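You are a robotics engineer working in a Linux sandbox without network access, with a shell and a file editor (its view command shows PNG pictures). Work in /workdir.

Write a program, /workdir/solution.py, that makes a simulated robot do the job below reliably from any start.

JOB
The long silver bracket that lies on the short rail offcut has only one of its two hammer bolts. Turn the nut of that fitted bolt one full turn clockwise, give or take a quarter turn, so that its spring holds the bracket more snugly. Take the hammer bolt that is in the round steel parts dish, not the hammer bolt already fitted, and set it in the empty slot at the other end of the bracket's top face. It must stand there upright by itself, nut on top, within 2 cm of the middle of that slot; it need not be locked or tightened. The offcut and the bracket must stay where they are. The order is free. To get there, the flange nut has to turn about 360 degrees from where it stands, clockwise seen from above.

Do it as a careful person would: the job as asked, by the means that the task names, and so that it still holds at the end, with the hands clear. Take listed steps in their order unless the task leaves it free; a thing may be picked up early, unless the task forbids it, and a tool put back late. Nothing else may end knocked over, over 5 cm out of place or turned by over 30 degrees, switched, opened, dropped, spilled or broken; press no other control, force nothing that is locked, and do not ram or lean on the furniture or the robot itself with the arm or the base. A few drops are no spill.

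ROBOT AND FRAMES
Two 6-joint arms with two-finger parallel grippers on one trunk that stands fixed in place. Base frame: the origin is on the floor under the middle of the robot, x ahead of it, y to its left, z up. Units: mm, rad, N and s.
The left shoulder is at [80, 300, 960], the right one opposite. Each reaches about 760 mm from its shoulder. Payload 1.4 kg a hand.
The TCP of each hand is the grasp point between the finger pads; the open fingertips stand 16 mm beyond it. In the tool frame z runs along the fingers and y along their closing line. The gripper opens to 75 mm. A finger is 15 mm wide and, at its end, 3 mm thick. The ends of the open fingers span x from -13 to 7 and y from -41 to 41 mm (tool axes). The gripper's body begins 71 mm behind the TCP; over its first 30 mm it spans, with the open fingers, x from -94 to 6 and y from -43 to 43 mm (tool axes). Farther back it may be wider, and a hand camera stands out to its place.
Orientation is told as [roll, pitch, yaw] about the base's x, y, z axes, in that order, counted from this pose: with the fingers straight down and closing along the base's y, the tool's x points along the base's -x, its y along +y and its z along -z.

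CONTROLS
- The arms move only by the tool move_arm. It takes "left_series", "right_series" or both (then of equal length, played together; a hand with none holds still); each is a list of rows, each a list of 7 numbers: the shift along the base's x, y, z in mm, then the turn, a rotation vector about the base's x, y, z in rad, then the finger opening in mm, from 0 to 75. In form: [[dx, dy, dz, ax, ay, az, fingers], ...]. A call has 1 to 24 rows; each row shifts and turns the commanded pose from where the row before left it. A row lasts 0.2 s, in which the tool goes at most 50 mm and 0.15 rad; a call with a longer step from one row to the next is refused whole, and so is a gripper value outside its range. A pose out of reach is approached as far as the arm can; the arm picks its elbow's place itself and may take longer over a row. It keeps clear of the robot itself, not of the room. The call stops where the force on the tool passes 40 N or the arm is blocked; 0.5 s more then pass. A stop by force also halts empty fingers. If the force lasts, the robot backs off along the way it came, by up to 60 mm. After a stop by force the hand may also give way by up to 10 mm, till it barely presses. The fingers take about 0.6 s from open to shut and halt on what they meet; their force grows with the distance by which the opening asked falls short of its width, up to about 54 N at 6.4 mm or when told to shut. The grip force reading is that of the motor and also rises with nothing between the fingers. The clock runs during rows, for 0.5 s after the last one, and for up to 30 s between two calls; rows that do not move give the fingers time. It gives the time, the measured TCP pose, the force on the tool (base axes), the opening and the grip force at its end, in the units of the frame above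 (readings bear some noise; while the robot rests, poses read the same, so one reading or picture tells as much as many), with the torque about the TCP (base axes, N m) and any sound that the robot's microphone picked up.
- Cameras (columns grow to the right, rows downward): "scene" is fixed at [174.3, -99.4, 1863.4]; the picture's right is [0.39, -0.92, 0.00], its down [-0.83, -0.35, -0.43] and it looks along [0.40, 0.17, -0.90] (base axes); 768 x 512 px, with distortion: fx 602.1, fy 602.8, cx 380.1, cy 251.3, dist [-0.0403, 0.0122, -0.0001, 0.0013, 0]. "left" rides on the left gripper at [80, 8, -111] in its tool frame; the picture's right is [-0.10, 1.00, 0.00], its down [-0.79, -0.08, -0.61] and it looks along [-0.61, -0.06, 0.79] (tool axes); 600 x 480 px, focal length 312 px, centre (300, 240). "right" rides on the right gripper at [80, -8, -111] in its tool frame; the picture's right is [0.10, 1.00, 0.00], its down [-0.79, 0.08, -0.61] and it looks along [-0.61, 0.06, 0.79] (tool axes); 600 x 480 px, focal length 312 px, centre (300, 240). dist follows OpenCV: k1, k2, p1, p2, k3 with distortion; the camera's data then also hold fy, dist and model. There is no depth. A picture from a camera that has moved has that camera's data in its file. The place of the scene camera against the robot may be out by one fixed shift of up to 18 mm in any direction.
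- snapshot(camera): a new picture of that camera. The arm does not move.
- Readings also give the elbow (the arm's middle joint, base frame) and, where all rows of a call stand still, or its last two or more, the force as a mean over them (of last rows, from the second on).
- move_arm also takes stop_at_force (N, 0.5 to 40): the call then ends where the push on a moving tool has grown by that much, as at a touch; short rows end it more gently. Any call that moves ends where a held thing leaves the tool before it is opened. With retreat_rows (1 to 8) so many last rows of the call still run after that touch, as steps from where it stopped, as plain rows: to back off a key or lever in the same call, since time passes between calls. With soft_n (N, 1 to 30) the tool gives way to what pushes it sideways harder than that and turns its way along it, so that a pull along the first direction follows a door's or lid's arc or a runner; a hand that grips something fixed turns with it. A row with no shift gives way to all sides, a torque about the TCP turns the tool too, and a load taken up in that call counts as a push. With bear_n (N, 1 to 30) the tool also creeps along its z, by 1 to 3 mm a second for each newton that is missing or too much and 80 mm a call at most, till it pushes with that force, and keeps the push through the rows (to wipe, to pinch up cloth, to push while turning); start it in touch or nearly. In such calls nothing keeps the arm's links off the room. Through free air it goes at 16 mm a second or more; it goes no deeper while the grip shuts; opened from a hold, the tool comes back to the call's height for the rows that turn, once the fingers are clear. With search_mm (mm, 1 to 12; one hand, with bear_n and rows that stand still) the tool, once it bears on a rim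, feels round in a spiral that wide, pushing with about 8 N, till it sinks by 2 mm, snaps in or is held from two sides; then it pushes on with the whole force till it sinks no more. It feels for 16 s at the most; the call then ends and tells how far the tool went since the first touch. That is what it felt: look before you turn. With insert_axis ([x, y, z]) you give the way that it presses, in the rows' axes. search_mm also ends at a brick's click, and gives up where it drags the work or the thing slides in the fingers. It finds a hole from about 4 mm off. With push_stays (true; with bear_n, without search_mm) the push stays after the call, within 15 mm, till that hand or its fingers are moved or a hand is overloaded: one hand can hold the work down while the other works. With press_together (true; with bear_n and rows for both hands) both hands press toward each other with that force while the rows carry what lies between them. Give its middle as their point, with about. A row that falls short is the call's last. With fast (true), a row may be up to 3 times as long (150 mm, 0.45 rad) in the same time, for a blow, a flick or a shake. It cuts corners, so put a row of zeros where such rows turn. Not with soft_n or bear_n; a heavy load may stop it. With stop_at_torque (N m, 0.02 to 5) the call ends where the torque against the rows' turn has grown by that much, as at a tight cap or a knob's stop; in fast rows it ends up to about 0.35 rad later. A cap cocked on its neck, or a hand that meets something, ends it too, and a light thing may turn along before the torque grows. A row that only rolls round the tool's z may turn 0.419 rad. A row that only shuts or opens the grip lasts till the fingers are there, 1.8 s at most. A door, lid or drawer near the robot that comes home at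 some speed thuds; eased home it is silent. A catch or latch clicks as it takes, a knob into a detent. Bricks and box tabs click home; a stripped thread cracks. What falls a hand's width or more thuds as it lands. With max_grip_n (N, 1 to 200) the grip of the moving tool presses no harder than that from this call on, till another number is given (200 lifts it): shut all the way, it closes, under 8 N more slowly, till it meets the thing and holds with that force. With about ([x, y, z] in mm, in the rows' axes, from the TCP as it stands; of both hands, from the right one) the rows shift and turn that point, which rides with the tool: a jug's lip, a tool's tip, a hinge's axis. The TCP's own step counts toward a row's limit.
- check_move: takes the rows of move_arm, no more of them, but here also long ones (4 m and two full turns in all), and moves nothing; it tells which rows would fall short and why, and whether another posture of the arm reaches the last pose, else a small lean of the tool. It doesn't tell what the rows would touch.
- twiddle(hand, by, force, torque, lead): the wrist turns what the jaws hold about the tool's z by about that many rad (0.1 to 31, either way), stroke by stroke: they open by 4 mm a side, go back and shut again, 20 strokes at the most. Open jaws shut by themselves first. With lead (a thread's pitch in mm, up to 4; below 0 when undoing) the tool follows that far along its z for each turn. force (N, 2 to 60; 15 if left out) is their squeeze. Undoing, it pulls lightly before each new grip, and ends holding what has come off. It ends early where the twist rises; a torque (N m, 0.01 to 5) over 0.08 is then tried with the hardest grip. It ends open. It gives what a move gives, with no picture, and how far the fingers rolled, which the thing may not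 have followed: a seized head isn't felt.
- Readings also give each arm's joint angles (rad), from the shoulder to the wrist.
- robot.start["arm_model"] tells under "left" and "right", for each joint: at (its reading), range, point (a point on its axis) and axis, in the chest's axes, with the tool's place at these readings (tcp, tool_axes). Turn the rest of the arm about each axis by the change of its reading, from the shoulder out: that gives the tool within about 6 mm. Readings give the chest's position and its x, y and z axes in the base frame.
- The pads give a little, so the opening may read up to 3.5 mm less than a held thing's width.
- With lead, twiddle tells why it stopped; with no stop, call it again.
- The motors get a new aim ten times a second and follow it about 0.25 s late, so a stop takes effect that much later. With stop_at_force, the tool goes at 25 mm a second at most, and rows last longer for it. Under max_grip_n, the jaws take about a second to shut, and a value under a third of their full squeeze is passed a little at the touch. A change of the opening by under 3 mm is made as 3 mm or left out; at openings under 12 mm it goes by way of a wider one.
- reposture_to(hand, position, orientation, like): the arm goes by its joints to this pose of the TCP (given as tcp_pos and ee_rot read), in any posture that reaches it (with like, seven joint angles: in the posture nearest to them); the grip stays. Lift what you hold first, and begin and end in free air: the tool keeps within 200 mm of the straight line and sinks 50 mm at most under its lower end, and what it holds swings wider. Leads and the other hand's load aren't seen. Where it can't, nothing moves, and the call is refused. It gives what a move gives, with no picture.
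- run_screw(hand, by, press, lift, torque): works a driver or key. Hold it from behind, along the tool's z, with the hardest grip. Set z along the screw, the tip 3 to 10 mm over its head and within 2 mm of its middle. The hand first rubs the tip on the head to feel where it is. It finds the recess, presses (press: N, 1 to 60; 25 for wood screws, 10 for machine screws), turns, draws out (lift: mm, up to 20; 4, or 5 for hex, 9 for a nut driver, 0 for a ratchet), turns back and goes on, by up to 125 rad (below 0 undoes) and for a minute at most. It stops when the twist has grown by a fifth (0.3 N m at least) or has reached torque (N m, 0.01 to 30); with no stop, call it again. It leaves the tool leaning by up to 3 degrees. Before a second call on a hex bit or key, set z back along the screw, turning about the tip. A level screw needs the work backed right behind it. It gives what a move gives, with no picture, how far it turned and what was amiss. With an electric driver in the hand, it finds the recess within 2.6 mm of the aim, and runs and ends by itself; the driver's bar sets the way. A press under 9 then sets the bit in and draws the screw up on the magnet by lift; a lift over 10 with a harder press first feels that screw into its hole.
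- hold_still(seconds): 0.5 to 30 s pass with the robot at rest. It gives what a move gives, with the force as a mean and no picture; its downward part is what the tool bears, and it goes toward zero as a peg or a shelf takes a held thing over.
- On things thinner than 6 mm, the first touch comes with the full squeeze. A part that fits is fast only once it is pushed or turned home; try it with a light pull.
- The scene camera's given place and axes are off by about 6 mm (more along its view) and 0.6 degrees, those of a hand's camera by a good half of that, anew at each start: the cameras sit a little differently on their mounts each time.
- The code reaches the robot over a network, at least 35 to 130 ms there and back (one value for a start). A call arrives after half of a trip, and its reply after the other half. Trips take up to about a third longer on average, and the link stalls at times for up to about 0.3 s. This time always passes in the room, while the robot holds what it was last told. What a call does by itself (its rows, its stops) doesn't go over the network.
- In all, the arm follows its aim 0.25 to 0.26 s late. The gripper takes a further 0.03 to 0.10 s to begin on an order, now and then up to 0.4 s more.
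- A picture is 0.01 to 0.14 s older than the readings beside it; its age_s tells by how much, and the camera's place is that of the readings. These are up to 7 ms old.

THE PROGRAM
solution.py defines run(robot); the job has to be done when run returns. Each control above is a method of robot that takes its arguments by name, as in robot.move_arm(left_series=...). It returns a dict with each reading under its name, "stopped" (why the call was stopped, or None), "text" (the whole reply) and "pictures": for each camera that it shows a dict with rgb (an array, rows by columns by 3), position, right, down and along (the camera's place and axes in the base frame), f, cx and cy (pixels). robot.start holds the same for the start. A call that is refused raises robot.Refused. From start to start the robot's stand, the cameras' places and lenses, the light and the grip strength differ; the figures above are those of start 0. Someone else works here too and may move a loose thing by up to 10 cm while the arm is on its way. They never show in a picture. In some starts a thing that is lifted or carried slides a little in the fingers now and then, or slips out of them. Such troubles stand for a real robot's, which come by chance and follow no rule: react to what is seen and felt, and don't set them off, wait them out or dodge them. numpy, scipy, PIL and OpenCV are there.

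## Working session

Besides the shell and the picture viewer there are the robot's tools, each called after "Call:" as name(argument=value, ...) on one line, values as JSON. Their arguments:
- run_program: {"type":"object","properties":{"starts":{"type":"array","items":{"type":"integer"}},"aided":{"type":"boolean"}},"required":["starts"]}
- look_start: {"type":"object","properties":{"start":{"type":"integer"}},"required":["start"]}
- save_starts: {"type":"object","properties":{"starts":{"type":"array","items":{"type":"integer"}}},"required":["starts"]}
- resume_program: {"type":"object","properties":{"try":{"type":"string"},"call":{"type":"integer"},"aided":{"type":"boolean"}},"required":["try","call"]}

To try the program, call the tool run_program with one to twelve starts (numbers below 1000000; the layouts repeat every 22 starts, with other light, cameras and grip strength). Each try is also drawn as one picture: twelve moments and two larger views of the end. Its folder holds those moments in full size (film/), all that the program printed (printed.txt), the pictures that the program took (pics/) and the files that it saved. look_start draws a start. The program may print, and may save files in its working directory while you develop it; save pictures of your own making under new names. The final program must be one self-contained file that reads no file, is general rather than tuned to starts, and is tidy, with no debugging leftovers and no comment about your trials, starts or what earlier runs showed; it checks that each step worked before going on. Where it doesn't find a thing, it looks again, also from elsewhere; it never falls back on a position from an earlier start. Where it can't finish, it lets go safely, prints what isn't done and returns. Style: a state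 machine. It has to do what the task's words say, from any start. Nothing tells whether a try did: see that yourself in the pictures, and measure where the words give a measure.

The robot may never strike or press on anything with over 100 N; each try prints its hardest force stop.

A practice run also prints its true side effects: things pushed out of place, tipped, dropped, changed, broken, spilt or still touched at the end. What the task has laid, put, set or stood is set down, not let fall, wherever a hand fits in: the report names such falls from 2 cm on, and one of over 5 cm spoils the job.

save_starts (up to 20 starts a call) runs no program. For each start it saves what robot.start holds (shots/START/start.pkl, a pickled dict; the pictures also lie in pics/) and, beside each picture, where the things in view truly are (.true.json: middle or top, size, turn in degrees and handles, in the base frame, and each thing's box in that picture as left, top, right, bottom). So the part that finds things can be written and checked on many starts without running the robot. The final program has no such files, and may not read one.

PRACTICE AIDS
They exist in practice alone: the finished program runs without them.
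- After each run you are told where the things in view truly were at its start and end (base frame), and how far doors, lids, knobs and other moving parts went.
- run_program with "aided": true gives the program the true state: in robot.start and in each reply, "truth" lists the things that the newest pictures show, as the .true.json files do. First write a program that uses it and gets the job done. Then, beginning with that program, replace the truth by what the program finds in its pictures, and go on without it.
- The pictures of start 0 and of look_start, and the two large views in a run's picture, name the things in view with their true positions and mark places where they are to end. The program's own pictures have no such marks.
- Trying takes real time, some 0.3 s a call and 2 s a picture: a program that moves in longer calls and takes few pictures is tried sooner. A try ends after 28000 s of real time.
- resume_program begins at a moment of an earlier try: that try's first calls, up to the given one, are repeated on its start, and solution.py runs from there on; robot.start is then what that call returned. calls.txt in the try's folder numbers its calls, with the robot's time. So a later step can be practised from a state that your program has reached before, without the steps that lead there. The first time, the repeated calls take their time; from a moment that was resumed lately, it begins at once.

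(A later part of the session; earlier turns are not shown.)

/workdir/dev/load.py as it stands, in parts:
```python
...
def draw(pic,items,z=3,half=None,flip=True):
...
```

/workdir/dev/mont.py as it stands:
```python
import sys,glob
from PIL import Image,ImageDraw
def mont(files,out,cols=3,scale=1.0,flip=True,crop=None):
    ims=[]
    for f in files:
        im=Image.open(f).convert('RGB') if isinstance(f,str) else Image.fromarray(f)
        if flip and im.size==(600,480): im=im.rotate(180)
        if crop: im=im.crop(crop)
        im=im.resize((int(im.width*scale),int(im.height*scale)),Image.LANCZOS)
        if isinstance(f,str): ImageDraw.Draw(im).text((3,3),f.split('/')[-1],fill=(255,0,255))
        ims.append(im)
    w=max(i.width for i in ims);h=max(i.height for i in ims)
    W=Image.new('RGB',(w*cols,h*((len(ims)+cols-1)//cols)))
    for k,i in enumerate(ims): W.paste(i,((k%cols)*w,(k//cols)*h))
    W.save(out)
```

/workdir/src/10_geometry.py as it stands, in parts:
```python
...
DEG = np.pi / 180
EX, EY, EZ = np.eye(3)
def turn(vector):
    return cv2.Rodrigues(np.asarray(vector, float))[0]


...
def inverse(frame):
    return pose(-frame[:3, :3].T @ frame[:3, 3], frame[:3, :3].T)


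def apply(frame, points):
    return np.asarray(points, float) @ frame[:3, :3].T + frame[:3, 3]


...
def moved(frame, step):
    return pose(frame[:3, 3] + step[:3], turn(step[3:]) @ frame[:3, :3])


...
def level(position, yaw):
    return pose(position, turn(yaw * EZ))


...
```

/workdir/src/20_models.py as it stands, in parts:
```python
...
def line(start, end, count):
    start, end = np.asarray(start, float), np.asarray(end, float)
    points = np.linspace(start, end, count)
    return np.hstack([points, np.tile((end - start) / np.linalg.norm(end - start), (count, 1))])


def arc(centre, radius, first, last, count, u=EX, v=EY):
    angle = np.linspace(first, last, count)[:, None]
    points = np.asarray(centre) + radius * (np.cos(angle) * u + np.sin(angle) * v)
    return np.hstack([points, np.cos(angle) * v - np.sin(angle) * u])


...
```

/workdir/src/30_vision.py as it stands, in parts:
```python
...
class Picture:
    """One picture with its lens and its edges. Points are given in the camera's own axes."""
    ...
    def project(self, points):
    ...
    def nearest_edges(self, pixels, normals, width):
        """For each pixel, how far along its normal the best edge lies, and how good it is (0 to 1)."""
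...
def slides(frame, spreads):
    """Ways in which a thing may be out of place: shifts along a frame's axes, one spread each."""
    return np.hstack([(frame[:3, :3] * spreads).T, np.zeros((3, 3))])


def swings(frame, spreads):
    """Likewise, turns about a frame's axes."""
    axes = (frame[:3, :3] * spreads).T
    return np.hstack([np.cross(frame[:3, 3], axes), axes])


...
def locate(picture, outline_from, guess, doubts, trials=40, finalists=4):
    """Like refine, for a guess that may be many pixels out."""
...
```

```bash
cd /workdir; cat dev/e3.py dev/hooks.py dev/load.py dev/ba1.py
```

```text
def see_rail(h,rail,shift,angle,trials):
    p=h.look();h.cover_gripper(p)
    f=locate(p,rail_outline,h.in_camera(rail),h.doubts(shift,angle),trials=trials)
    h.learn(rail,f.placement);print('  rail',round(f.quality,2),f.points,h.error[:3],h.error[3:]/DEG)
    return p
def grip_pose(base,tilt,az,lift=0):
    T=hand_pose([0,0,0],tilt,az)
    apex=base+[0,0,38.5+lift]+turn(az*EZ)@[-2+(tilt/DEG-30)*.14,0,0]
    return shifted(T,apex-T[:3,:3]@[6.1,0,15.5])
def st(h,tag,goal):
    o=offset(goal,h.tool);print(tag,'off',o[:3],o[3:]/DEG,'F',h.force,'open',h.opening)
def settle(h,goal,n=5):
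    for i in range(n):
        o=offset(h.reading,h.as_read(goal))
        if np.linalg.norm(o[:3])<.8: break
        h.send([moved(h.aim,o*.8)]);st(h,'   s',goal)
def run(robot):
    sc=Picture(robot.start['pictures']['scene']);rail=find_rail(sc).placement
    rail[2,3]=958
    L=Hand(robot,'left');base=apply(rail,[0,0,FITTED_FOOT_Z]);y=yaw_of(rail)
    L.travel(hand_pose(L.home[:3,3]+[0,0,150],30*DEG,0),hand_pose(base+[-70,0,140],35*DEG,y))
    p=L.look();print('cal',L.calibrate(p),offset(L.given_mount,L.mount))
    see_rail(L,rail,10,3*DEG,40)
    a0=y+30*DEG;tilt=38*DEG
    for k in range(6):
        L.travel(grip_pose(base,tilt,a0,12 if k else 20),jaws=36,pace=20);see_rail(L,rail,2,1*DEG,8)
        g=grip_pose(base,tilt,a0);L.travel(g,pace=3);st(L,'down',g);settle(L,g,3)
        L.set_jaws(0);st(L,'shut',g)
        for j in range(2):
            g0=L.as_read(g);aims=[]
            for i in range(1,7):
                g=grip_pose(base,tilt,a0-(j*30+i*5)*DEG);aims.append(moved(L.aim,offset(g0,L.as_read(g))))
            s=L.send(aims);st(L,'turn',g);print(s,robot.last['left_moment'])
        see_rail(L,rail,2,1*DEG,8);st(L,'seen',g);print(tr(robot,'flange nut'),tr(robot,'rail offcut'),tr(robot,'hammer bolt'))
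        L.set_jaws(36)
        L.travel(grip_pose(base,tilt,a0-60*DEG,12),pace=8)
    L.travel(hand_pose(base+[-70,0,140],35*DEG,y),hand_pose([330,300,1040],30*DEG,0),jaws=75)
    R=Hand(robot,'right');dish=find_dish(sc,850).placement;dish[2,3]=850
    foot=dish[:3,3]+[0,0,14]
    R.travel(hand_pose(R.home[:3,3]+[0,0,130],30*DEG,0),hand_pose(foot+[-50,0,130],40*DEG,0))
    p=R.look();print('cal',R.calibrate(p),offset(R.given_mount,R.mount))
    see_rail(R,rail,10,3*DEG,40)
    bolt=level(foot,0)
    def see_bolt(bolt,sh):
        p=R.look();R.cover_gripper(p);g=R.in_camera(bolt)
        f=locate(p,bolt_outline,g,np.vstack([slides(g,[sh,sh,3]),swings(g,[DEG,DEG,5*DEG])]),trials=20)
        b=R.tool@R.mount@f.placement;print('  bolt',round(f.quality,2),f.points,b[:3,3],turn_of(b[:3,:3])/DEG)
        return b
    bolt=see_bolt(bolt,10)
    tilt=55*DEG
    for lift in (50,25):
        R.travel(grip_pose(bolt[:3,3],tilt,yaw_of(bolt),lift),jaws=50,pace=15);bolt=see_bolt(bolt,3)
    g=grip_pose(bolt[:3,3],tilt,yaw_of(bolt));R.travel(g,pace=3);st(R,'down',g);settle(R,g,3);bolt=see_bolt(bolt,2)
    R.set_jaws(0);st(R,'shut',g);bolt=see_bolt(bolt,2);print(tr(robot,'hammer bolt'))
    held=inverse(R.tool)@bolt
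    R.travel(shifted(g,[0,0,50]),pace=10);bolt=see_bolt(R.tool@held,2);print(tr(robot,'hammer bolt'))
    R.travel(shifted(g,[-20,0,120]),pace=20);bolt=see_bolt(R.tool@held,2);print(tr(robot,'hammer bolt'))
    held=inverse(R.tool)@bolt
    R.travel(shifted(rail@pose(SLOT),[0,0,20])@inverse(held),pace=20);see_rail(R,rail,4,1*DEG,20);bolt=see_bolt(R.tool@held,2);print(tr(robot,'hammer bolt'))
    for lift in (8,4):
        held=inverse(R.tool)@bolt;g=shifted(rail@pose(SLOT),[0,0,lift])@inverse(held)
        R.travel(g,pace=3);settle(R,g);see_rail(R,rail,2,1*DEG,8);bolt=see_bolt(R.tool@held,2);print(tr(robot,'hammer bolt'),apply(rail,SLOT))
    for i in range(5):
        R.send(R.path([shifted(R.aim,[0,0,-4])],1));st(R,'ins',g);see_rail(R,rail,2,1*DEG,8);bolt=see_bolt(R.tool@held,2);print(tr(robot,'hammer bolt'))
    R.set_jaws(40);R.travel(shifted(R.tool,[-20,0,40]),pace=10);see_rail(R,rail,2,1*DEG,8)

import pickle, time
np.set_printoptions(suppress=True,linewidth=200,precision=2)
LOG=[]
class Rec:
    def __init__(s,r): s._r=r;s.start=r.start;s.Refused=r.Refused;s.last=r.start;s.truth=r.start.get('truth')
    def __getattr__(s,n):
        f=getattr(s._r,n)
        def g(**kw):
            o=f(**kw);s.last=o
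            if 'truth' in o: s.truth=o['truth']
            e={k:v for k,v in o.items() if k!='pictures'}
            e['call']=n;e['kw']=kw;e['pics']=o.get('pictures',{})
            e['hands']={h.name:dict(aim=h.aim.copy(),error=h.error.copy(),mount=h.mount.copy(),given=h.given_mount.copy(),opening=h.opening) for h in HANDS}
            LOG.append(e);return o
        return g
HANDS=[]
_init=Hand.__init__
def _i(s,*a,**k): _init(s,*a,**k);HANDS.append(s)
Hand.__init__=_i
def dump(robot,**extra):
    pickle.dump(dict(start=robot.start,log=LOG,**extra),open('log.pkl','wb'))
def tr(robot,name):
    return [{k:v for k,v in t.items() if k in('centre','now','yaw','tilt')} for t in (robot.truth or []) if t['name']==name]
_run=run
def run(robot):
    del LOG[:];del HANDS[:]
    r=Rec(robot)
    try: _run(r)
    finally: dump(r)
import glob,sys,pickle,json,time
sys.path.insert(0,'/workdir/dev')
from mont import mont
for _f in sorted(glob.glob('/workdir/src/*.py')): exec(compile(open(_f).read(),_f,'exec'))
np.set_printoptions(suppress=True,linewidth=200,precision=2)
def draw(pic,items,z=3,half=None,flip=True):
    im=cv2.resize(pic.rgb,None,fx=z,fy=z,interpolation=cv2.INTER_CUBIC);cs=[(255,0,0),(0,255,0),(0,128,255)];c=None
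    for k,(fn,pl) in enumerate(items):
        _,u,_=pic.trace(fn(inverse(pl)[:3,3]),pl)
        if c is None and len(u): c=((u.min(0)+u.max(0))/2*z).astype(int)
        for a in u: cv2.circle(im,tuple(np.round((a+.5)*z-.5).astype(int).tolist()),1,cs[k%3],-1)
    if half is not None and c is not None:
        im=np.pad(im,((half[1],half[1]),(half[0],half[0]),(0,0)))[c[1]:c[1]+2*half[1],c[0]:c[0]+2*half[0]]
    return np.ascontiguousarray(im[::-1,::-1]) if flip and pic.rgb.shape[1]==600 else im
import sys;sys.path.insert(0,'dev')
import numpy as np,pickle,cv2
from kin import rot,Rot,least_squares
from mont import mont
from scipy.ndimage import map_coordinates
L=pickle.load(open('runs/005_start2/log.pkl','rb'))
cams=pickle.load(open('v/cams0.pkl','rb'))
O=np.array([535,162,0.])
def cam(p): return np.array(p['position'],float),np.array([p['right'],p['down'],p['along']]).T
def proj(c,R,X):
    q=(np.atleast_2d(X)-c)@R;return q[:,:2]/q[:,2:]*312.5+[299.5,239.5]
P=dict(stud=(0,0,988),slot=(-3,-100,958),bc=(26,-130,958),rc=(48,-150,949))
c,R=cam(L[3]['pic']);o=dict(stud=(73,325),slot=(301,352),bc=(363,312))
X=np.array([P[k] for k in o])+O;uv=np.array([599,479])-np.array(list(o.values()))
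x=least_squares(lambda x:np.r_[(proj(c+x[:3],rot(x[3:])@R,X)-uv).ravel(),x[:3]/5,x[3:]/.05],np.zeros(6)).x
cams[3]=(c+x[:3],rot(x[3:])@R)
D=dict(sx0=-22,sx1=15,sy0=-107,sy1=-93,rs0=79,rs1=121,rsw=7,hr=7,rr=6,br=14,fz0=882,fz1=918,fw=7,
       wr=17,wz0=958,wz1=962,fr=13,fz=971,hz=982,af=9,sr=6,ph=.3,ox=0,oy=0)
def seg(a,b,n):
    a,b=np.array(a,float),np.array(b,float);t=np.linspace(0,1,n)[:,None]
    return a+(b-a)*t,np.tile((b-a)/np.linalg.norm(b-a),(n,1))
def arc(c,r,a0,a1,n,u=(1,0,0),v=(0,1,0)):
    a=np.linspace(a0,a1,n)[:,None];u,v=np.array(u),np.array(v)
    return np.array(c)+r*(np.cos(a)*u+np.sin(a)*v),-np.sin(a)*u+np.cos(a)*v
def model(d,c):
    g=type('D',(),d);E={}
    E['s0']=seg((-17,g.sy0,958),(11,g.sy0,958),14);E['s1']=seg((-17,g.sy1,958),(11,g.sy1,958),14)
    E['s2']=seg((g.sx0,-104,958),(g.sx0,-96,958),8);E['s3']=seg((g.sx1,-104,958),(g.sx1,-96,958),8)
    E['s4']=seg((g.sx0,-4,958),(g.sx0,4,958),8)
    E['r0']=seg((g.rsw,83,950),(g.rsw,117,950),12);E['r1']=seg((-g.rsw,83,950),(-g.rsw,117,950),12)
    E['r2']=seg((-4,g.rs0,950),(4,g.rs0,950),5);E['r3']=seg((-4,g.rs1,950),(4,g.rs1,950),5)
    E['h']=arc((0,50,950),g.hr,0,6.1,20)
    v=np.array([c[0]-44,c[2]-944]);a=np.arctan2(v[1],v[0])-np.arccos(6/np.linalg.norm(v))
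    xs,zs=50-g.rr+g.rr*np.cos(a),950-g.rr+g.rr*np.sin(a)
    E['far0']=seg((xs,40,zs),(xs,145,zs),20)
    if (c[2]-958)/(26-c[0])>.45: E['far1']=seg((xs,-145,zs),(xs,-30,zs),20)
    E['bf']=seg((26,-126,958),(26,-30,958),20)
    for y in(150,-150): E['re%d'%y]=seg((-40 if y>0 else 0,y,950),(40,y,950),14)
    E['ref']=seg((-50,150,860),(-50,150,940),12)
    for y in(30,-130):
        E['be%d'%y]=seg((-42,y,958),(22 if y<0 else -10,y,958),14);E['bv%d'%y]=seg((-58,y,878),(-58,y,940),12)
        E['ba%d'%y]=arc((-58+g.br,y,958-g.br),g.br,.1,1.5,6,(-1,0,0),(0,0,1))
    E['bb']=seg((-58,-126,874),(-58,26,874),20)
    for y in(0,-100):
        for s in(-1,1): E['f%d%d'%(y,s)]=seg((-58,y+s*g.fw,887),(-58,y+s*g.fw,913),8)
        E['fa%d'%y]=seg((-58,y-4,g.fz0),(-58,y+4,g.fz0),4);E['fb%d'%y]=seg((-58,y-4,g.fz1),(-58,y+4,g.fz1),4)
    a=np.arctan2(c[1],c[0]);C=lambda z:(g.ox,g.oy,z)
    E['w0']=arc(C(g.wz0),g.wr,a-1.45,a+1.45,24)
    for s in(-1,1):
        E['w1%d'%s]=arc(C(g.wz1),g.wr,a+s*1.45,a+s*1.9,5)
        E['fl%d'%s]=arc(C(g.fz),g.fr,a+s*1.3,a+s*1.75,5)
        p=np.array(C(0))+g.sr*np.array([np.cos(a+s*1.53),np.sin(a+s*1.53),0]);E['st%d'%s]=seg(p+[0,0,984],p+[0,0,987],4)
    E['flf']=arc(C(g.fz),g.fr,a-1.2,a+1.2,12)
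    E['top']=arc(C(988),g.sr-.7,a+2,a+4.28,8)
    k=np.round((a-.3)/(np.pi/3)-.5)
    for j in(-1,0,1,2):
        b=g.ph+(k+j)*np.pi/3;p=np.array(C(0))+g.af/.866*np.array([np.cos(b),np.sin(b),0]);E['hx%d'%j]=seg(p+[0,0,975],p+[0,0,981],6)
    return np.vstack([e[0] for e in E.values()]),np.vstack([e[1] for e in E.values()]),np.concatenate([[k]*len(e[0]) for k,e in E.items()])
ids=[0,1,3,4,5,8,15,16];names=list(D)
G={}
for i in ids:
    im=cv2.GaussianBlur(L[i]['pic']['rgb'].astype(np.float32),(0,0),.7)
    G[i]=(cv2.Sobel(im,-1,1,0)/8,cv2.Sobel(im,-1,0,1)/8)
def geom(x,k):
    d=dict(zip(names,x[:len(names)]));p=x[len(names)+6*k:][:6];c,R=cams[ids[k]]
    c=c+p[:3]-O;R=rot(p[3:])@R
    X,T,nm=model(d,cams[ids[k]][0]-O);u=proj(c,R,X);t=proj(c,R,X+.1*T)-u;t/=np.linalg.norm(t,axis=1)[:,None]
    return u,np.c_[-t[:,1],t[:,0]],nm
x0=np.r_[list(D.values()),np.zeros(6*len(ids))];x=x0.copy()
for w in (6,4,3,2,2,1.5,1.5):
    M=[]
        u,n,nm=geom(x,k);s=np.arange(-2*w,2*w+.01,.25);q=(u[:,None]+s[None,:,None]*n[:,None]).astype(np.float32)
        g=np.linalg.norm(sum(cv2.remap(G[i][j],q[...,0],q[...,1],cv2.INTER_CUBIC)*n[:,j,None,None] for j in(0,1)),axis=2)
        pk=np.zeros_like(g);pk[:,1:-1]=(g[:,1:-1]>g[:,2:])&(g[:,1:-1]>=g[:,:-2])
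        sc=pk*g/(g+20)*np.exp(-.5*(s/w)**2);b=sc.argmax(1)
        M.append((u+s[b,None]*n,n,sc.max(1)))
    def f(x): return np.concatenate([((geom(x,k)[0]-m[0])*m[1]).sum(1)*m[2] for k,m in enumerate(M)]+[(x-x0)[:len(names)]*.03])
    x=least_squares(f,x,loss='soft_l1',f_scale=.3,max_nfev=8,x_scale='jac').x
print({k:round(float(v),2) for k,v in zip(names,x)})
ims=[];out={}
    u,n,nm=geom(x,k);p=x[len(names)+6*k:][:6];c,R=cams[i];c=c+p[:3];R=rot(p[3:])@R;out[i]=(c,R)
    c0,R0=cam(L[i]['pic']);tcp=np.array(L[i]['read'][L[i]['cam']+'_tcp_pos'])
    print(i,np.degrees(Rot.from_matrix(R@R0.T).as_rotvec()).round(1),(c+R@R0.T@(tcp-c0)-tcp).round(1))
    im=cv2.resize(L[i]['pic']['rgb'],None,fx=3,fy=3,interpolation=cv2.INTER_CUBIC)
    for a in u: cv2.circle(im,tuple(np.round((a+.5)*3-.5).astype(int).tolist()),1,(255,0,0),-1)
    ims.append(im[::-1,::-1][720:].copy())
pickle.dump(out,open('v/cams1.pkl','wb'))
mont([ims[0][:,:1500],ims[4][:,150:1650]],'v/a.png',1)
```

```bash
cd /workdir; cat dev/e4.py dev/mont.py dev/v9.py dev/j1.py; ls runs/009_start2 runs/009_start2/pics; cat runs/009_start2/printed.txt | cut -c1-250 | head -90
```

```text
def see_rail(h,rail,shift,angle,trials):
    p=h.look();h.cover_gripper(p)
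    f=locate(p,rail_outline,h.in_camera(rail),h.doubts(shift,angle),trials=trials)
    h.learn(rail,f.placement);print('  rail',round(f.quality,2),f.points,h.error[:3],h.error[3:]/DEG)
    return p
def grip_pose(base,tilt,az,lift=0):
    T=hand_pose([0,0,0],tilt,az)
    apex=base+[0,0,38.5+lift]+turn(az*EZ)@[-2+(tilt/DEG-30)*.14,0,0]
    return shifted(T,apex-T[:3,:3]@[6.1,0,15.5])
def st(h,tag,goal):
    o=offset(goal,h.tool);print(tag,'off',o[:3],o[3:]/DEG,'F',h.force,'open',h.opening)
def settle(h,goal,n=5):
    for i in range(n):
        o=offset(h.reading,h.as_read(goal))
        if np.linalg.norm(o[:3])<.8: break
        h.send([moved(h.aim,o*.8)]);st(h,'   s',goal)
def run(robot):
    sc=Picture(robot.start['pictures']['scene']);rail=find_rail(sc).placement
    rail[2,3]=958
    L=Hand(robot,'left');base=apply(rail,[0,0,FITTED_FOOT_Z]);y=yaw_of(rail)
    L.travel(hand_pose(L.home[:3,3]+[0,0,150],30*DEG,0),hand_pose(base+[-70,0,140],35*DEG,y))
    p=L.look();print('cal',L.calibrate(p),offset(L.given_mount,L.mount))
    see_rail(L,rail,10,3*DEG,40)
    a0=y+30*DEG;tilt=38*DEG
    L.travel(hand_pose([330,300,1040],30*DEG,0),jaws=75)
    R=Hand(robot,'right');dish=find_dish(sc,850).placement;dish[2,3]=850
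    foot=dish[:3,3]+[0,0,14]
    R.travel(hand_pose(R.home[:3,3]+[0,0,130],30*DEG,0),hand_pose(foot+[-50,0,130],40*DEG,0))
    p=R.look();print('cal',R.calibrate(p),offset(R.given_mount,R.mount))
    see_rail(R,rail,10,3*DEG,40)
    bolt=level(foot,0)
    def see_bolt(bolt,sh):
        p=R.look();R.cover_gripper(p);g=R.in_camera(bolt)
        f=locate(p,bolt_outline,g,np.vstack([slides(g,[sh,sh,3]),swings(g,[DEG,DEG,5*DEG])]),trials=20)
        b=R.tool@R.mount@f.placement;print('  bolt',round(f.quality,2),f.points,b[:3,3],turn_of(b[:3,:3])/DEG)
        return b
    bolt=see_bolt(bolt,10)
    for az,tl,d,dz in ((-25,35,20,90),(15,25,10,75),(50,35,20,80),(50,55,30,75),(0,45,20,80)):
        R.travel(hand_pose(foot-turn(az*DEG*EZ)@EX*d+[0,0,dz],tl*DEG,az*DEG));R.look()
    tilt=55*DEG
    for lift in (50,25):
        R.travel(grip_pose(bolt[:3,3],tilt,12*DEG,lift),jaws=50,pace=15);bolt=see_bolt(bolt,3)
    g=grip_pose(bolt[:3,3],tilt,12*DEG);R.travel(g,pace=3);st(R,'down',g);settle(R,g,3);bolt=see_bolt(bolt,2)
    R.set_jaws(0);st(R,'shut',g);bolt=see_bolt(bolt,2);print(tr(robot,'hammer bolt'))
    held=inverse(R.tool)@bolt
    R.travel(shifted(g,[0,0,50]),pace=10);bolt=see_bolt(R.tool@held,2);print(tr(robot,'hammer bolt'))
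    R.travel(shifted(g,[-20,0,120]),pace=20);bolt=see_bolt(R.tool@held,2);print(tr(robot,'hammer bolt'))
    held=inverse(R.tool)@bolt

    B=np.array([500,0,1030.]);R.travel(level(B,0)@inverse(held));R.look()
    for az,tl,dz in ((-90,55,55),(-60,55,60),(-60,70,40),(-30,50,70),(-100,75,45)):
        v=turn(az*DEG*EZ)@EX
        L.travel(hand_pose(B-v*90+[0,0,dz],tl*DEG,az*DEG),pace=25)
        L.travel(hand_pose(B-v*65+[0,0,dz],tl*DEG,az*DEG),pace=25);st(L,'side',L.tool);L.look()
        L.travel(hand_pose(B-v*120+[0,0,dz],tl*DEG,az*DEG),pace=25)
        if az==-60 and tl==70: break
    R.look();print(tr(robot,'hammer bolt'))
import sys,glob
from PIL import Image,ImageDraw
def mont(files,out,cols=3,scale=1.0,flip=True,crop=None):
    ims=[]
    for f in files:
        im=Image.open(f).convert('RGB') if isinstance(f,str) else Image.fromarray(f)
        if flip and im.size==(600,480): im=im.rotate(180)
        if crop: im=im.crop(crop)
        im=im.resize((int(im.width*scale),int(im.height*scale)),Image.LANCZOS)
        if isinstance(f,str): ImageDraw.Draw(im).text((3,3),f.split('/')[-1],fill=(255,0,255))
        ims.append(im)
    w=max(i.width for i in ims);h=max(i.height for i in ims)
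    W=Image.new('RGB',(w*cols,h*((len(ims)+cols-1)//cols)))
    for k,i in enumerate(ims): W.paste(i,((k%cols)*w,(k//cols)*h))
    W.save(out)
from load import *
d=pickle.load(open('runs/009_start2/log.pkl','rb'))
P=[list(e['pics'].values())[0] for e in d['log'] if e['pics']]
print(len(P))
cr=lambda i,c,r:cv2.resize(P[i]['rgb'][::-1,::-1][c[1]-r:c[1]+r,c[0]-r:c[0]+r],(420,420),interpolation=cv2.INTER_CUBIC)
ims=[cr(i,(295,290),100) for i in (4,5,6,7,15)]+[cr(i,(300,290),100) for i in (16,17,18)]
mont(ims,'v/a.png',4)
from load import *
def reading(e,h): return pose(e[h+'_tcp_pos'],Rotation.from_euler('xyz',e[h+'_ee_rot']).as_matrix()@np.diag([-1.,1,-1]))
def table(f,h):
    d=pickle.load(open(f,'rb'));st=d['start'];K=Kinematics(st['arm_model'][h],pose(st['chest position']));K.limits[:,0]-=.3;K.limits[:,1]+=.3
    aim=reading(st,h);qa=K.solve(aim);qm=qa;out=[]
    for e in d['log']:
        if e['call']=='move_arm' and h+'_series' in e['kw']:
            for r in e['kw'][h+'_series']:
                aim=moved(aim,np.array(r[:6]))
            q=K.solve(aim,qa);m=K.solve(reading(e,h),q)
            out.append((e['clock'],len(e['kw'][h+'_series']),(q-qa)*1e3,(m-qm)*1e3,(m-q)*1e3,(np.array(e[h+'_joint angles'])[K.JOINTS]-m)*1e3));qa,qm=q,m
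    return out
if __name__=='__main__':
  for t,n,dq,dm,er,x in table(sys.argv[1],sys.argv[2])[int(sys.argv[3]):int(sys.argv[4])]:
    print('%5.1f %2d '%(t,n)+' | '.join('%5.0f %5.0f %4.0f'%(a,b,c) for a,b,c in zip(dq,dm,er)))
runs/009_start2:
calls.txt
film
film.png
log.pkl
pics
printed.txt
solution.py

runs/009_start2/pics:
000_left.json
000_left.png
000_right.json
000_right.png
000_scene.json
000_scene.png
003_left.json
003_left.png
004_left.json
004_left.png
008_right.json
008_right.png
009_right.json
009_right.png
010_right.json
010_right.png
012_right.json
012_right.png
014_right.json
014_right.png
017_right.json
017_right.png
019_right.json
019_right.png
021_right.json
021_right.png
023_right.json
023_right.png
026_right.json
026_right.png
030_right.json
030_right.png
033_right.json
033_right.png
035_right.json
035_right.png
037_right.json
037_right.png
040_right.json
040_right.png
043_left.json
043_left.png
048_left.json
048_left.png
053_left.json
053_left.png
055_right.json
055_right.png
cal 0.769826031838549 [ 2.39 -1.34 -0.44  0.   -0.   -0.  ]
  rail 0.72 394 [0.94 5.81 0.87] [ 1.97 -0.67 -3.73]
cal 0.8280890276537819 [-4.12 -3.32  2.11  0.    0.    0.  ]
  rail 0.72 40 [ 3.95 -0.62  1.96] [ 0.58  1.63 -1.15]
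  bolt 0.45 134 [ 563.36 -118.14  865.9 ] [0.19 0.22 2.01]
  bolt 0.37 119 [ 565.77 -120.88  868.37] [0.16 0.31 8.76]
  bolt 0.36 137 [ 566.63 -120.74  867.91] [-0.19  0.07  9.48]
down off [0.75 1.62 5.27] [-0.03 -0.45 -0.34] F [-0.1 -0.3  3.2] open 49.9
   s off [-0.05  0.72  1.47] [ 0.13 -0.42  0.01] F [1.1 0.9 1.9] open 49.9
   s off [-0.75  0.22  0.07] [ 0.   -0.15 -0.08] F [-1.8 -0.9  0.7] open 49.9
  bolt 0.35 144 [ 566.35 -120.45  868.68] [-0.82 -0.06 13.01]
shut off [-1.35  0.22 -1.63] [0.05 0.26 0.34] F [-2.2  0.   1.5] open 24.4
  bolt 0.34 129 [ 566.22 -120.7   868.89] [-0.67  0.28 13.13]
[{'centre': [560.0, -120.0, 890.0], 'yaw': -180.0, 'tilt': 1}, {'centre': [535.0, 162.0, 962.0], 'yaw': -180.0, 'tilt': 0}]
  bolt 0.41 129 [ 557.92 -124.23  899.78] [-1.31  2.66 13.46]
[{'centre': [553.0, -124.0, 920.0], 'yaw': 180.0, 'tilt': 2}, {'centre': [535.0, 162.0, 962.0], 'yaw': -180.0, 'tilt': 0}]
  bolt 0.43 127 [ 541.76 -123.85  971.51] [-1.81  2.36 13.59]
[{'centre': [538.0, -125.0, 991.0], 'yaw': 180.0, 'tilt': 1}, {'centre': [535.0, 162.0, 962.0], 'yaw': -180.0, 'tilt': 0}]
side off [0. 0. 0.] [0. 0. 0.] F [-10.6   1.9  -5.4] open 75.1
side off [0. 0. 0.] [0. 0. 0.] F [-5.   4.6 -3.9] open 75.1
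side off [0. 0. 0.] [0. 0. 0.] F [-6.2  2.6 -2.7] open 75.1
[{'centre': [492.0, -9.0, 1045.0], 'yaw': 166.0, 'tilt': 1}, {'centre': [535.0, 162.0, 962.0], 'yaw': -180.0, 'tilt': 0}]
```

View /workdir/start0/pics/000_scene.png

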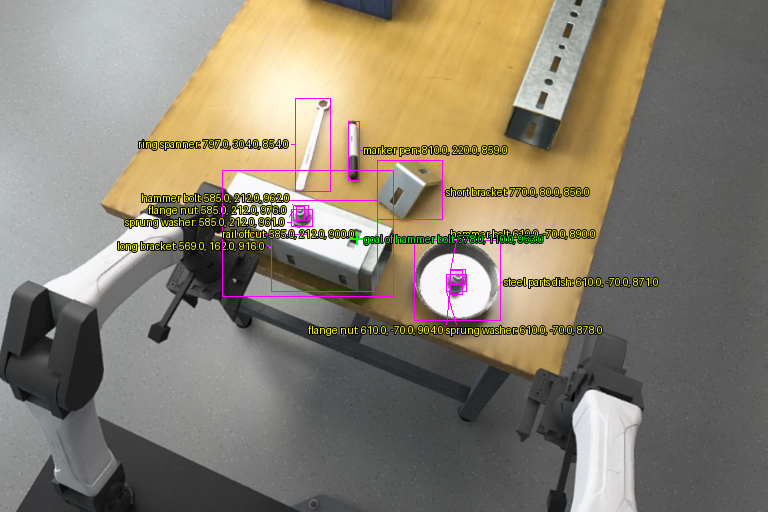

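```bash
cd /workdir; python3 dev/v9.py; cat shots/0/*/000_scene.true.json 2>/dev/null | head -c 3000; ls shots/0
```

```text
21
{"time_s": 0.0, "things": [{"name": "flange nut", "centre": [585.0, 212.0, 976.0], "handles": [[585.0, 212.0, 978.0]], "moves": "turns", "axis": [0.0, 0.0, -1.0], "pivot": [585.0, 212.0, 970.0], "now": 0.0, "shut_open": [0.0, 1438.0], "box": [293, 205, 308, 220]}, {"name": "hammer bolt", "centre": [610.0, -70.0, 890.0], "size": [34.0, 12.0, 52.0], "yaw": 180.0, "tilt": 0, "foot_top_z": [864.0, 916.0], "box": [450, 270, 462, 294]}, {"name": "long bracket", "centre": [569.0, 162.0, 916.0], "size": [160.0, 84.0, 84.0], "yaw": 90.0, "tilt": 0, "foot_top_z": [874.0, 958.0], "box": [271, 200, 377, 291]}, {"name": "rail offcut", "centre": [585.0, 212.0, 900.0], "size": [300.0, 100.0, 100.0], "yaw": 90.0, "tilt": 0, "foot_top_z": [850.0, 950.0], "box": [222, 170, 393, 296]}, {"name": "hammer bolt", "centre": [585.0, 212.0, 962.0], "size": [34.0, 12.0, 52.0], "yaw": -180.0, "tilt": 0, "foot_top_z": [936.0, 988.0], "box": [296, 206, 304, 220]}, {"name": "sprung washer", "centre": [585.0, 212.0, 961.0], "moves": "slides", "axis": [0.0, 0.0, 1.0], "now": 11.0, "shut_open": [0.0, 18.0], "box": [291, 209, 312, 226]}, {"name": "sprung washer", "centre": [610.0, -70.0, 878.0], "moves": "slides", "axis": [0.0, 0.0, 1.0], "now": -0.0, "shut_open": [0.0, 18.0], "box": [446, 274, 466, 291]}, {"name": "flange nut", "centre": [610.0, -70.0, 904.0], "handles": [[610.0, -70.0, 906.0]], "moves": "turns", "axis": [0.0, 0.0, -1.0], "pivot": [610.0, -70.0, 898.0], "now": 0.0, "shut_open": [0.0, 1438.0], "box": [450, 269, 465, 284]}, {"name": "steel parts dish", "centre": [610.0, -70.0, 871.0], "size": [150.0, 146.0, 42.0], "yaw": 180.0, "tilt": 0, "foot_top_z": [850.0, 892.0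], "box": [414, 240, 500, 320]}, {"name": "ring spanner", "centre": [797.0, 304.0, 854.0], "size": [230.0, 29.0, 9.0], "yaw": -168.0, "tilt": 1, "foot_top_z": [848.0, 859.0], "box": [295, 98, 330, 191]}, {"name": "marker pen", "centre": [810.0, 220.0, 859.0], "size": [135.0, 20.0, 18.0], "yaw": -155.0, "tilt": 0, "foot_top_z": [850.0, 868.0], "box": [348, 121, 359, 180]}, {"name": "short bracket", "centre": [770.0, 80.0, 856.0], "size": [70.0, 84.0, 84.0], "yaw": -110.0, "tilt": 45, "foot_top_z": [796.0, 915.0], "box": [377, 160, 442, 219]}]}pics
start.pkl
```

View /workdir/v/a.png

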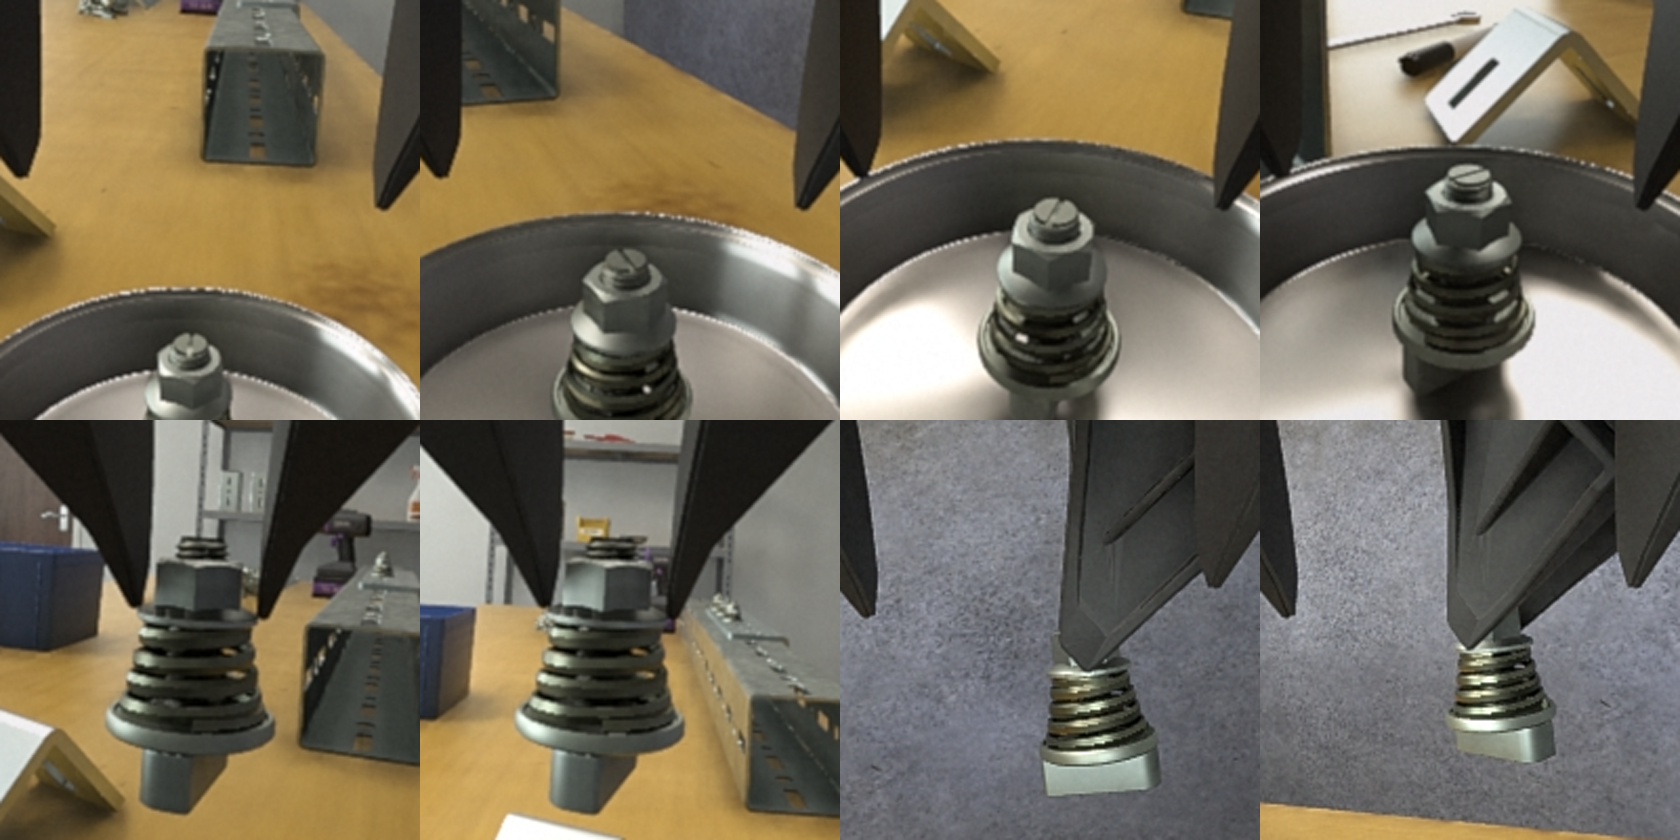

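```bash
cd /workdir; cat > dev/v10.py <<'E'
from load import *
def pics(r):
    d=pickle.load(open('runs/%s/log.pkl'%r,'rb'))
    return [list(e['pics'].values())[0] for e in d['log'] if e['pics']]
P=pics('009_start2');Q=pics('008_start2');print(len(Q))
cr=lambda p,c,r:cv2.resize(p['rgb'][::-1,::-1][c[1]-r:c[1]+r,c[0]-r:c[0]+r],(560,560),interpolation=cv2.INTER_CUBIC)
ims=[cr(P[15],(288,315),70),cr(P[17],(324,325),50),cr(P[18],(316,315),45),cr(P[19],(310,320),60),cr(P[7],(298,320),65),cr(Q[-12],(292,315),70)]
mont(ims,'v/a.png',3)
E
python3 dev/v10.py
```

```text
40
```

View /workdir/v/a.png

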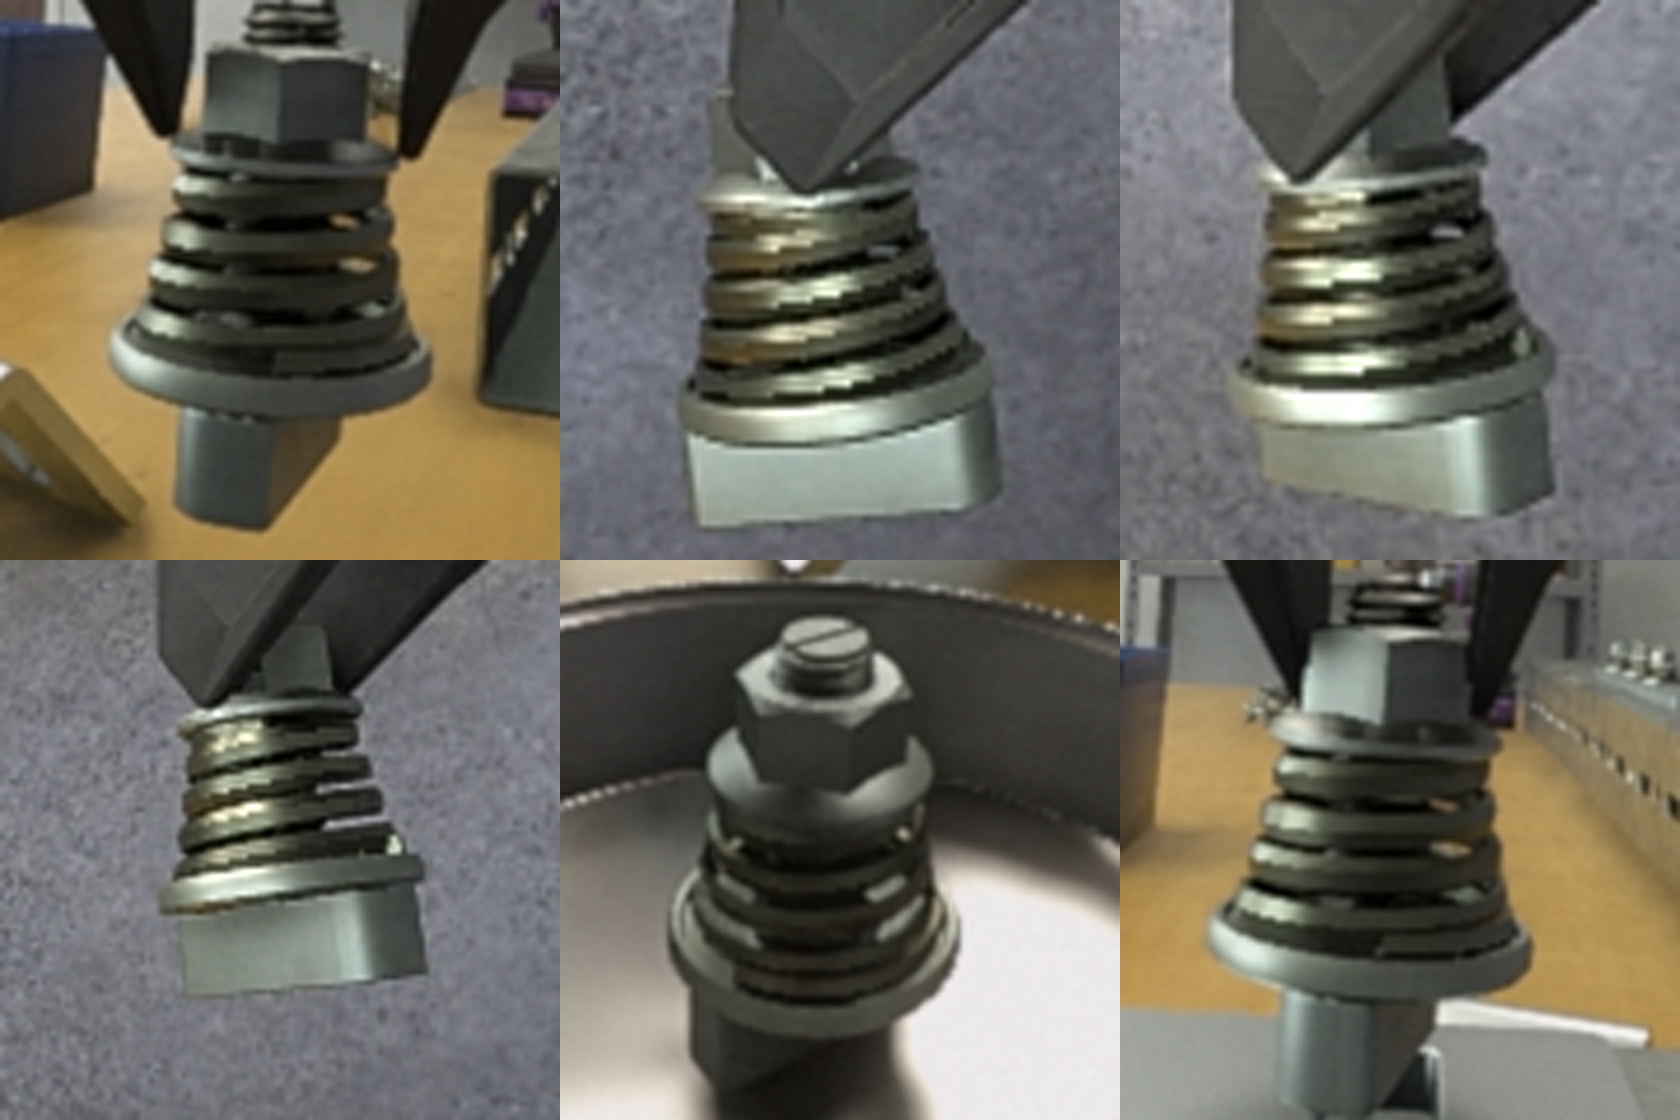

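```bash
cd /workdir; cat > dev/ba2.py <<'E'
from load import *
from scipy.optimize import least_squares
def entries(r):
    d=pickle.load(open('runs/%s/log.pkl'%r,'rb'))
    return [e for e in d['log'] if e['pics']]
P=entries('009_start2');Q=entries('008_start2')
D=dict(rc=5.,wr=17.5,wz0=11.,wz1=14.,fr=12.5,fz0=34.,fz1=35.5,af=18.,hz1=46.,sr=5.5,ph=14*DEG,W=6.,L=17.,top=52.)
def model(d,eye):
    g=type('D',(),d);L,W=g.L,g.W;E=[]
    f=np.arctan2(eye[1],eye[0]);dist=np.hypot(*eye[:2])
    for s in (-1,1):
        E.append(line((s*(L-1),s*W,0),(-s*(L-5),s*W,0),14))
        E.append(line((s*L,s*(W-1),0),(s*L,-s*1,0),5))
        E.append(line((s*L,s*W,1),(s*L,s*W,10),8))
        c=np.array([-s*(L-g.rc),s*(W-g.rc),0]);a0=np.pi/2 if s>0 else -np.pi/2
        E.append(arc(c,g.rc,a0+.15,a0+1.42,6))
        for side in (-1,1):
            t=np.arctan2(*(eye-c)[1::-1])+side*np.arccos(g.rc/np.linalg.norm((eye-c)[:2]))
            p=c+g.rc*np.array([np.cos(t),np.sin(t),0]);l=line(p+EZ,p+10*EZ,8)
            if not 0<(t-a0)%(2*np.pi)<np.pi/2: l[:,:3]=[0,0,20]
            E.append(l)
    E.append(arc((0,0,g.wz0+.3),g.wr-.3,f-1.45,f+1.45,26))
    E.append(arc((0,0,g.fz0),g.fr,f-1.2,f+1.2,12))
    E.append(arc((0,0,g.top),g.sr-.5,f+2,f+4.28,8))
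    for s in (-1,1):
        E.append(arc((0,0,g.wz1-.3),g.wr-.3,f+1.5*s,f+1.95*s,5))
        E.append(arc((0,0,g.fz1),g.fr,f+1.5*s,f+1.9*s,4))
        for r,lo,hi,n in ((g.sr,47.5,51,4),(g.wr,g.wz0+1,g.wz1-1,3),(g.fr,g.fz0+.4,g.fz1-.4,2)):
            t=f+s*np.arccos(r/dist);p=r*np.array([np.cos(t),np.sin(t),0]);E.append(line(p+lo*EZ,p+hi*EZ,n))
    for k in range(6):
        a=g.ph+k*np.pi/3;o=np.array([np.cos(a),np.sin(a),0]);p=g.af/3**.5*o;l=line(p+38*EZ,p+44.5*EZ,7)
        if max((eye-p)@turn(s*np.pi/6*EZ)@o for s in (-1,1))<0: l[:,:3]=[0,0,20]
        E.append(l)
    return np.vstack(E)
def solid(points):
    x,y,z=np.moveaxis(points,-1,0)
    r=np.interp(z,[11,11.5,13.6,14.2,32,34.2,35,37.5,45.7,46,51.7,52],[0,16.8,16.8,15,11,12,12,8.8,8.8,5,5,0])
    u=np.where(x<0,y,-y)
    head=(np.hypot(np.maximum(abs(x)-11.5,0),np.maximum(u-.5,0))<5)&(abs(y)<5.6)&(z>.3)&(z<11.5)
    return head|(np.hypot(x,y)<r)
def vis(d,eye):
    o=model(d,eye);r=eye-o[:,:3];r/=np.linalg.norm(r,axis=1,keepdims=True)
    return ~solid(o[:,:3]+np.geomspace(1,50,28)[:,None,None]*r).any(0)
def outl(eye,d=D): return model(d,eye)[vis(d,eye)]
if __name__=='__main__':
    V=[]
    for e,b in [(P[i],level((560,-120,864),0)) for i in (5,6,7,8,9)]+[(P[15],level((538,-125,965),0)),(P[16],level((492,-9,1019),-14*DEG))]+[(P[i],level((492,-9,1019),-14*DEG)) for i in (17,18,19)]:
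        nm=list(e['pics'])[0];p=Picture(e['pics'][nm]);h=e['hands'][nm]
        cam=moved(p.camera@inverse(h['given']),h['error'])@h['mount'];g=inverse(cam)@b
        f=locate(p,outl,g,np.vstack([slides(g,[6,6,6]),swings(g,[2*DEG,2*DEG,2*DEG])]),trials=30,finalists=8)
        print(f.quality,f.points);V.append((p,f.placement))
    names=[k for k in D if k not in('L','W','top')];n=len(names);x0=np.r_[[D[k] for k in names],np.zeros(6*len(V))];x=x0.copy()
    def geo(x,k,keep):
        d={**D,**dict(zip(names,x))};p,pl=V[k];eye=inverse(pl)[:3,3];pl=moved(pl,x[n+6*k:][:6])
        o=model(d,eye)[keep];X=apply(pl,o[:,:3]);u=p.project(X);t=p.project(X+.1*o[:,3:]@pl[:3,:3].T)-u
        return u,t[:,::-1]*(-1,1)/np.linalg.norm(t,axis=1,keepdims=True)
    K=[]
    for k,(p,pl) in enumerate(V):
        keep=vis(D,inverse(pl)[:3,3])
        if k>=7: keep&=model(D,inverse(pl)[:3,3])[:,2]<36
        K.append(keep)
    for w in (2,1.5,1.2,1,1,.8):
        M=[]
        for k,(p,pl) in enumerate(V):
            u,nn=geo(x,k,K[k]);g,m=p.nearest_edges(u,nn,w);M.append((u+g[:,None]*nn,nn,m))
        f=lambda x:np.concatenate([((geo(x,k,K[k])[0]-m[0])*m[1]).sum(1)*m[2] for k,m in enumerate(M)]+[(x-x0)[:n]*.05])
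        x=least_squares(f,x,loss='soft_l1',f_scale=.3,max_nfev=8,x_scale='jac').x
    d={**D,**dict(zip(names,x))};print({k:round(float(v),2) for k,v in d.items()},d['ph']/DEG,[round(m[2].mean(),2) for m in M])
    ims=[]
    for k,(p,pl) in enumerate(V):
        pl=moved(pl,x[n+6*k:][:6]);print(k,pl[:3,3]);ims.append(draw(p,[(lambda e:outl(e,d),pl)],z=4,half=(210,290)))
    mont(ims[1:9],'v/a.png',4)
E
cd dev; sed -i 's#runs/%s#/workdir/runs/%s#' ba2.py; cd ..; python3 dev/ba2.py
```

```text
0.4066633825473555 135
0.437071544665199 143
0.4195172056496228 153
0.3720687548981207 158
0.33797802173777586 148
0.4307498631878845 151
0.4058930660890943 158
0.39377028531947833 153
0.3644789546454651 151
0.4264512745000741 141
{'rc': 6.29, 'wr': 18.33, 'wz0': 11.21, 'wz1': 13.93, 'fr': 13.0, 'fz0': 34.77, 'fz1': 36.14, 'af': 17.89, 'hz1': 46.0, 'sr': 5.35, 'ph': 0.22, 'W': 6.0, 'L': 17.0, 'top': 52.0} 12.657111706669639 [np.float64(0.46), np.float64(0.52), np.float64(0.49), np.float64(0.46), np.float64(0.4), np.float64(0.55), np.float64(0.52), np.float64(0.55), np.float64(0.5), np.float64(0.53)]
0 [  5.42 -87.39 173.35]
1 [  3.4  -70.64 172.73]
2 [  4.53 -65.93 170.67]
3 [  6.8  -70.92 158.66]
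4 [  8.21 -80.04 158.04]
5 [  7.32 -54.7  141.61]
6 [  7.3  -54.66 141.61]
7 [-16.71 -79.03 199.77]
8 [-11.66 -75.66 219.01]
9 [ -9.05 -69.39 195.53]
```

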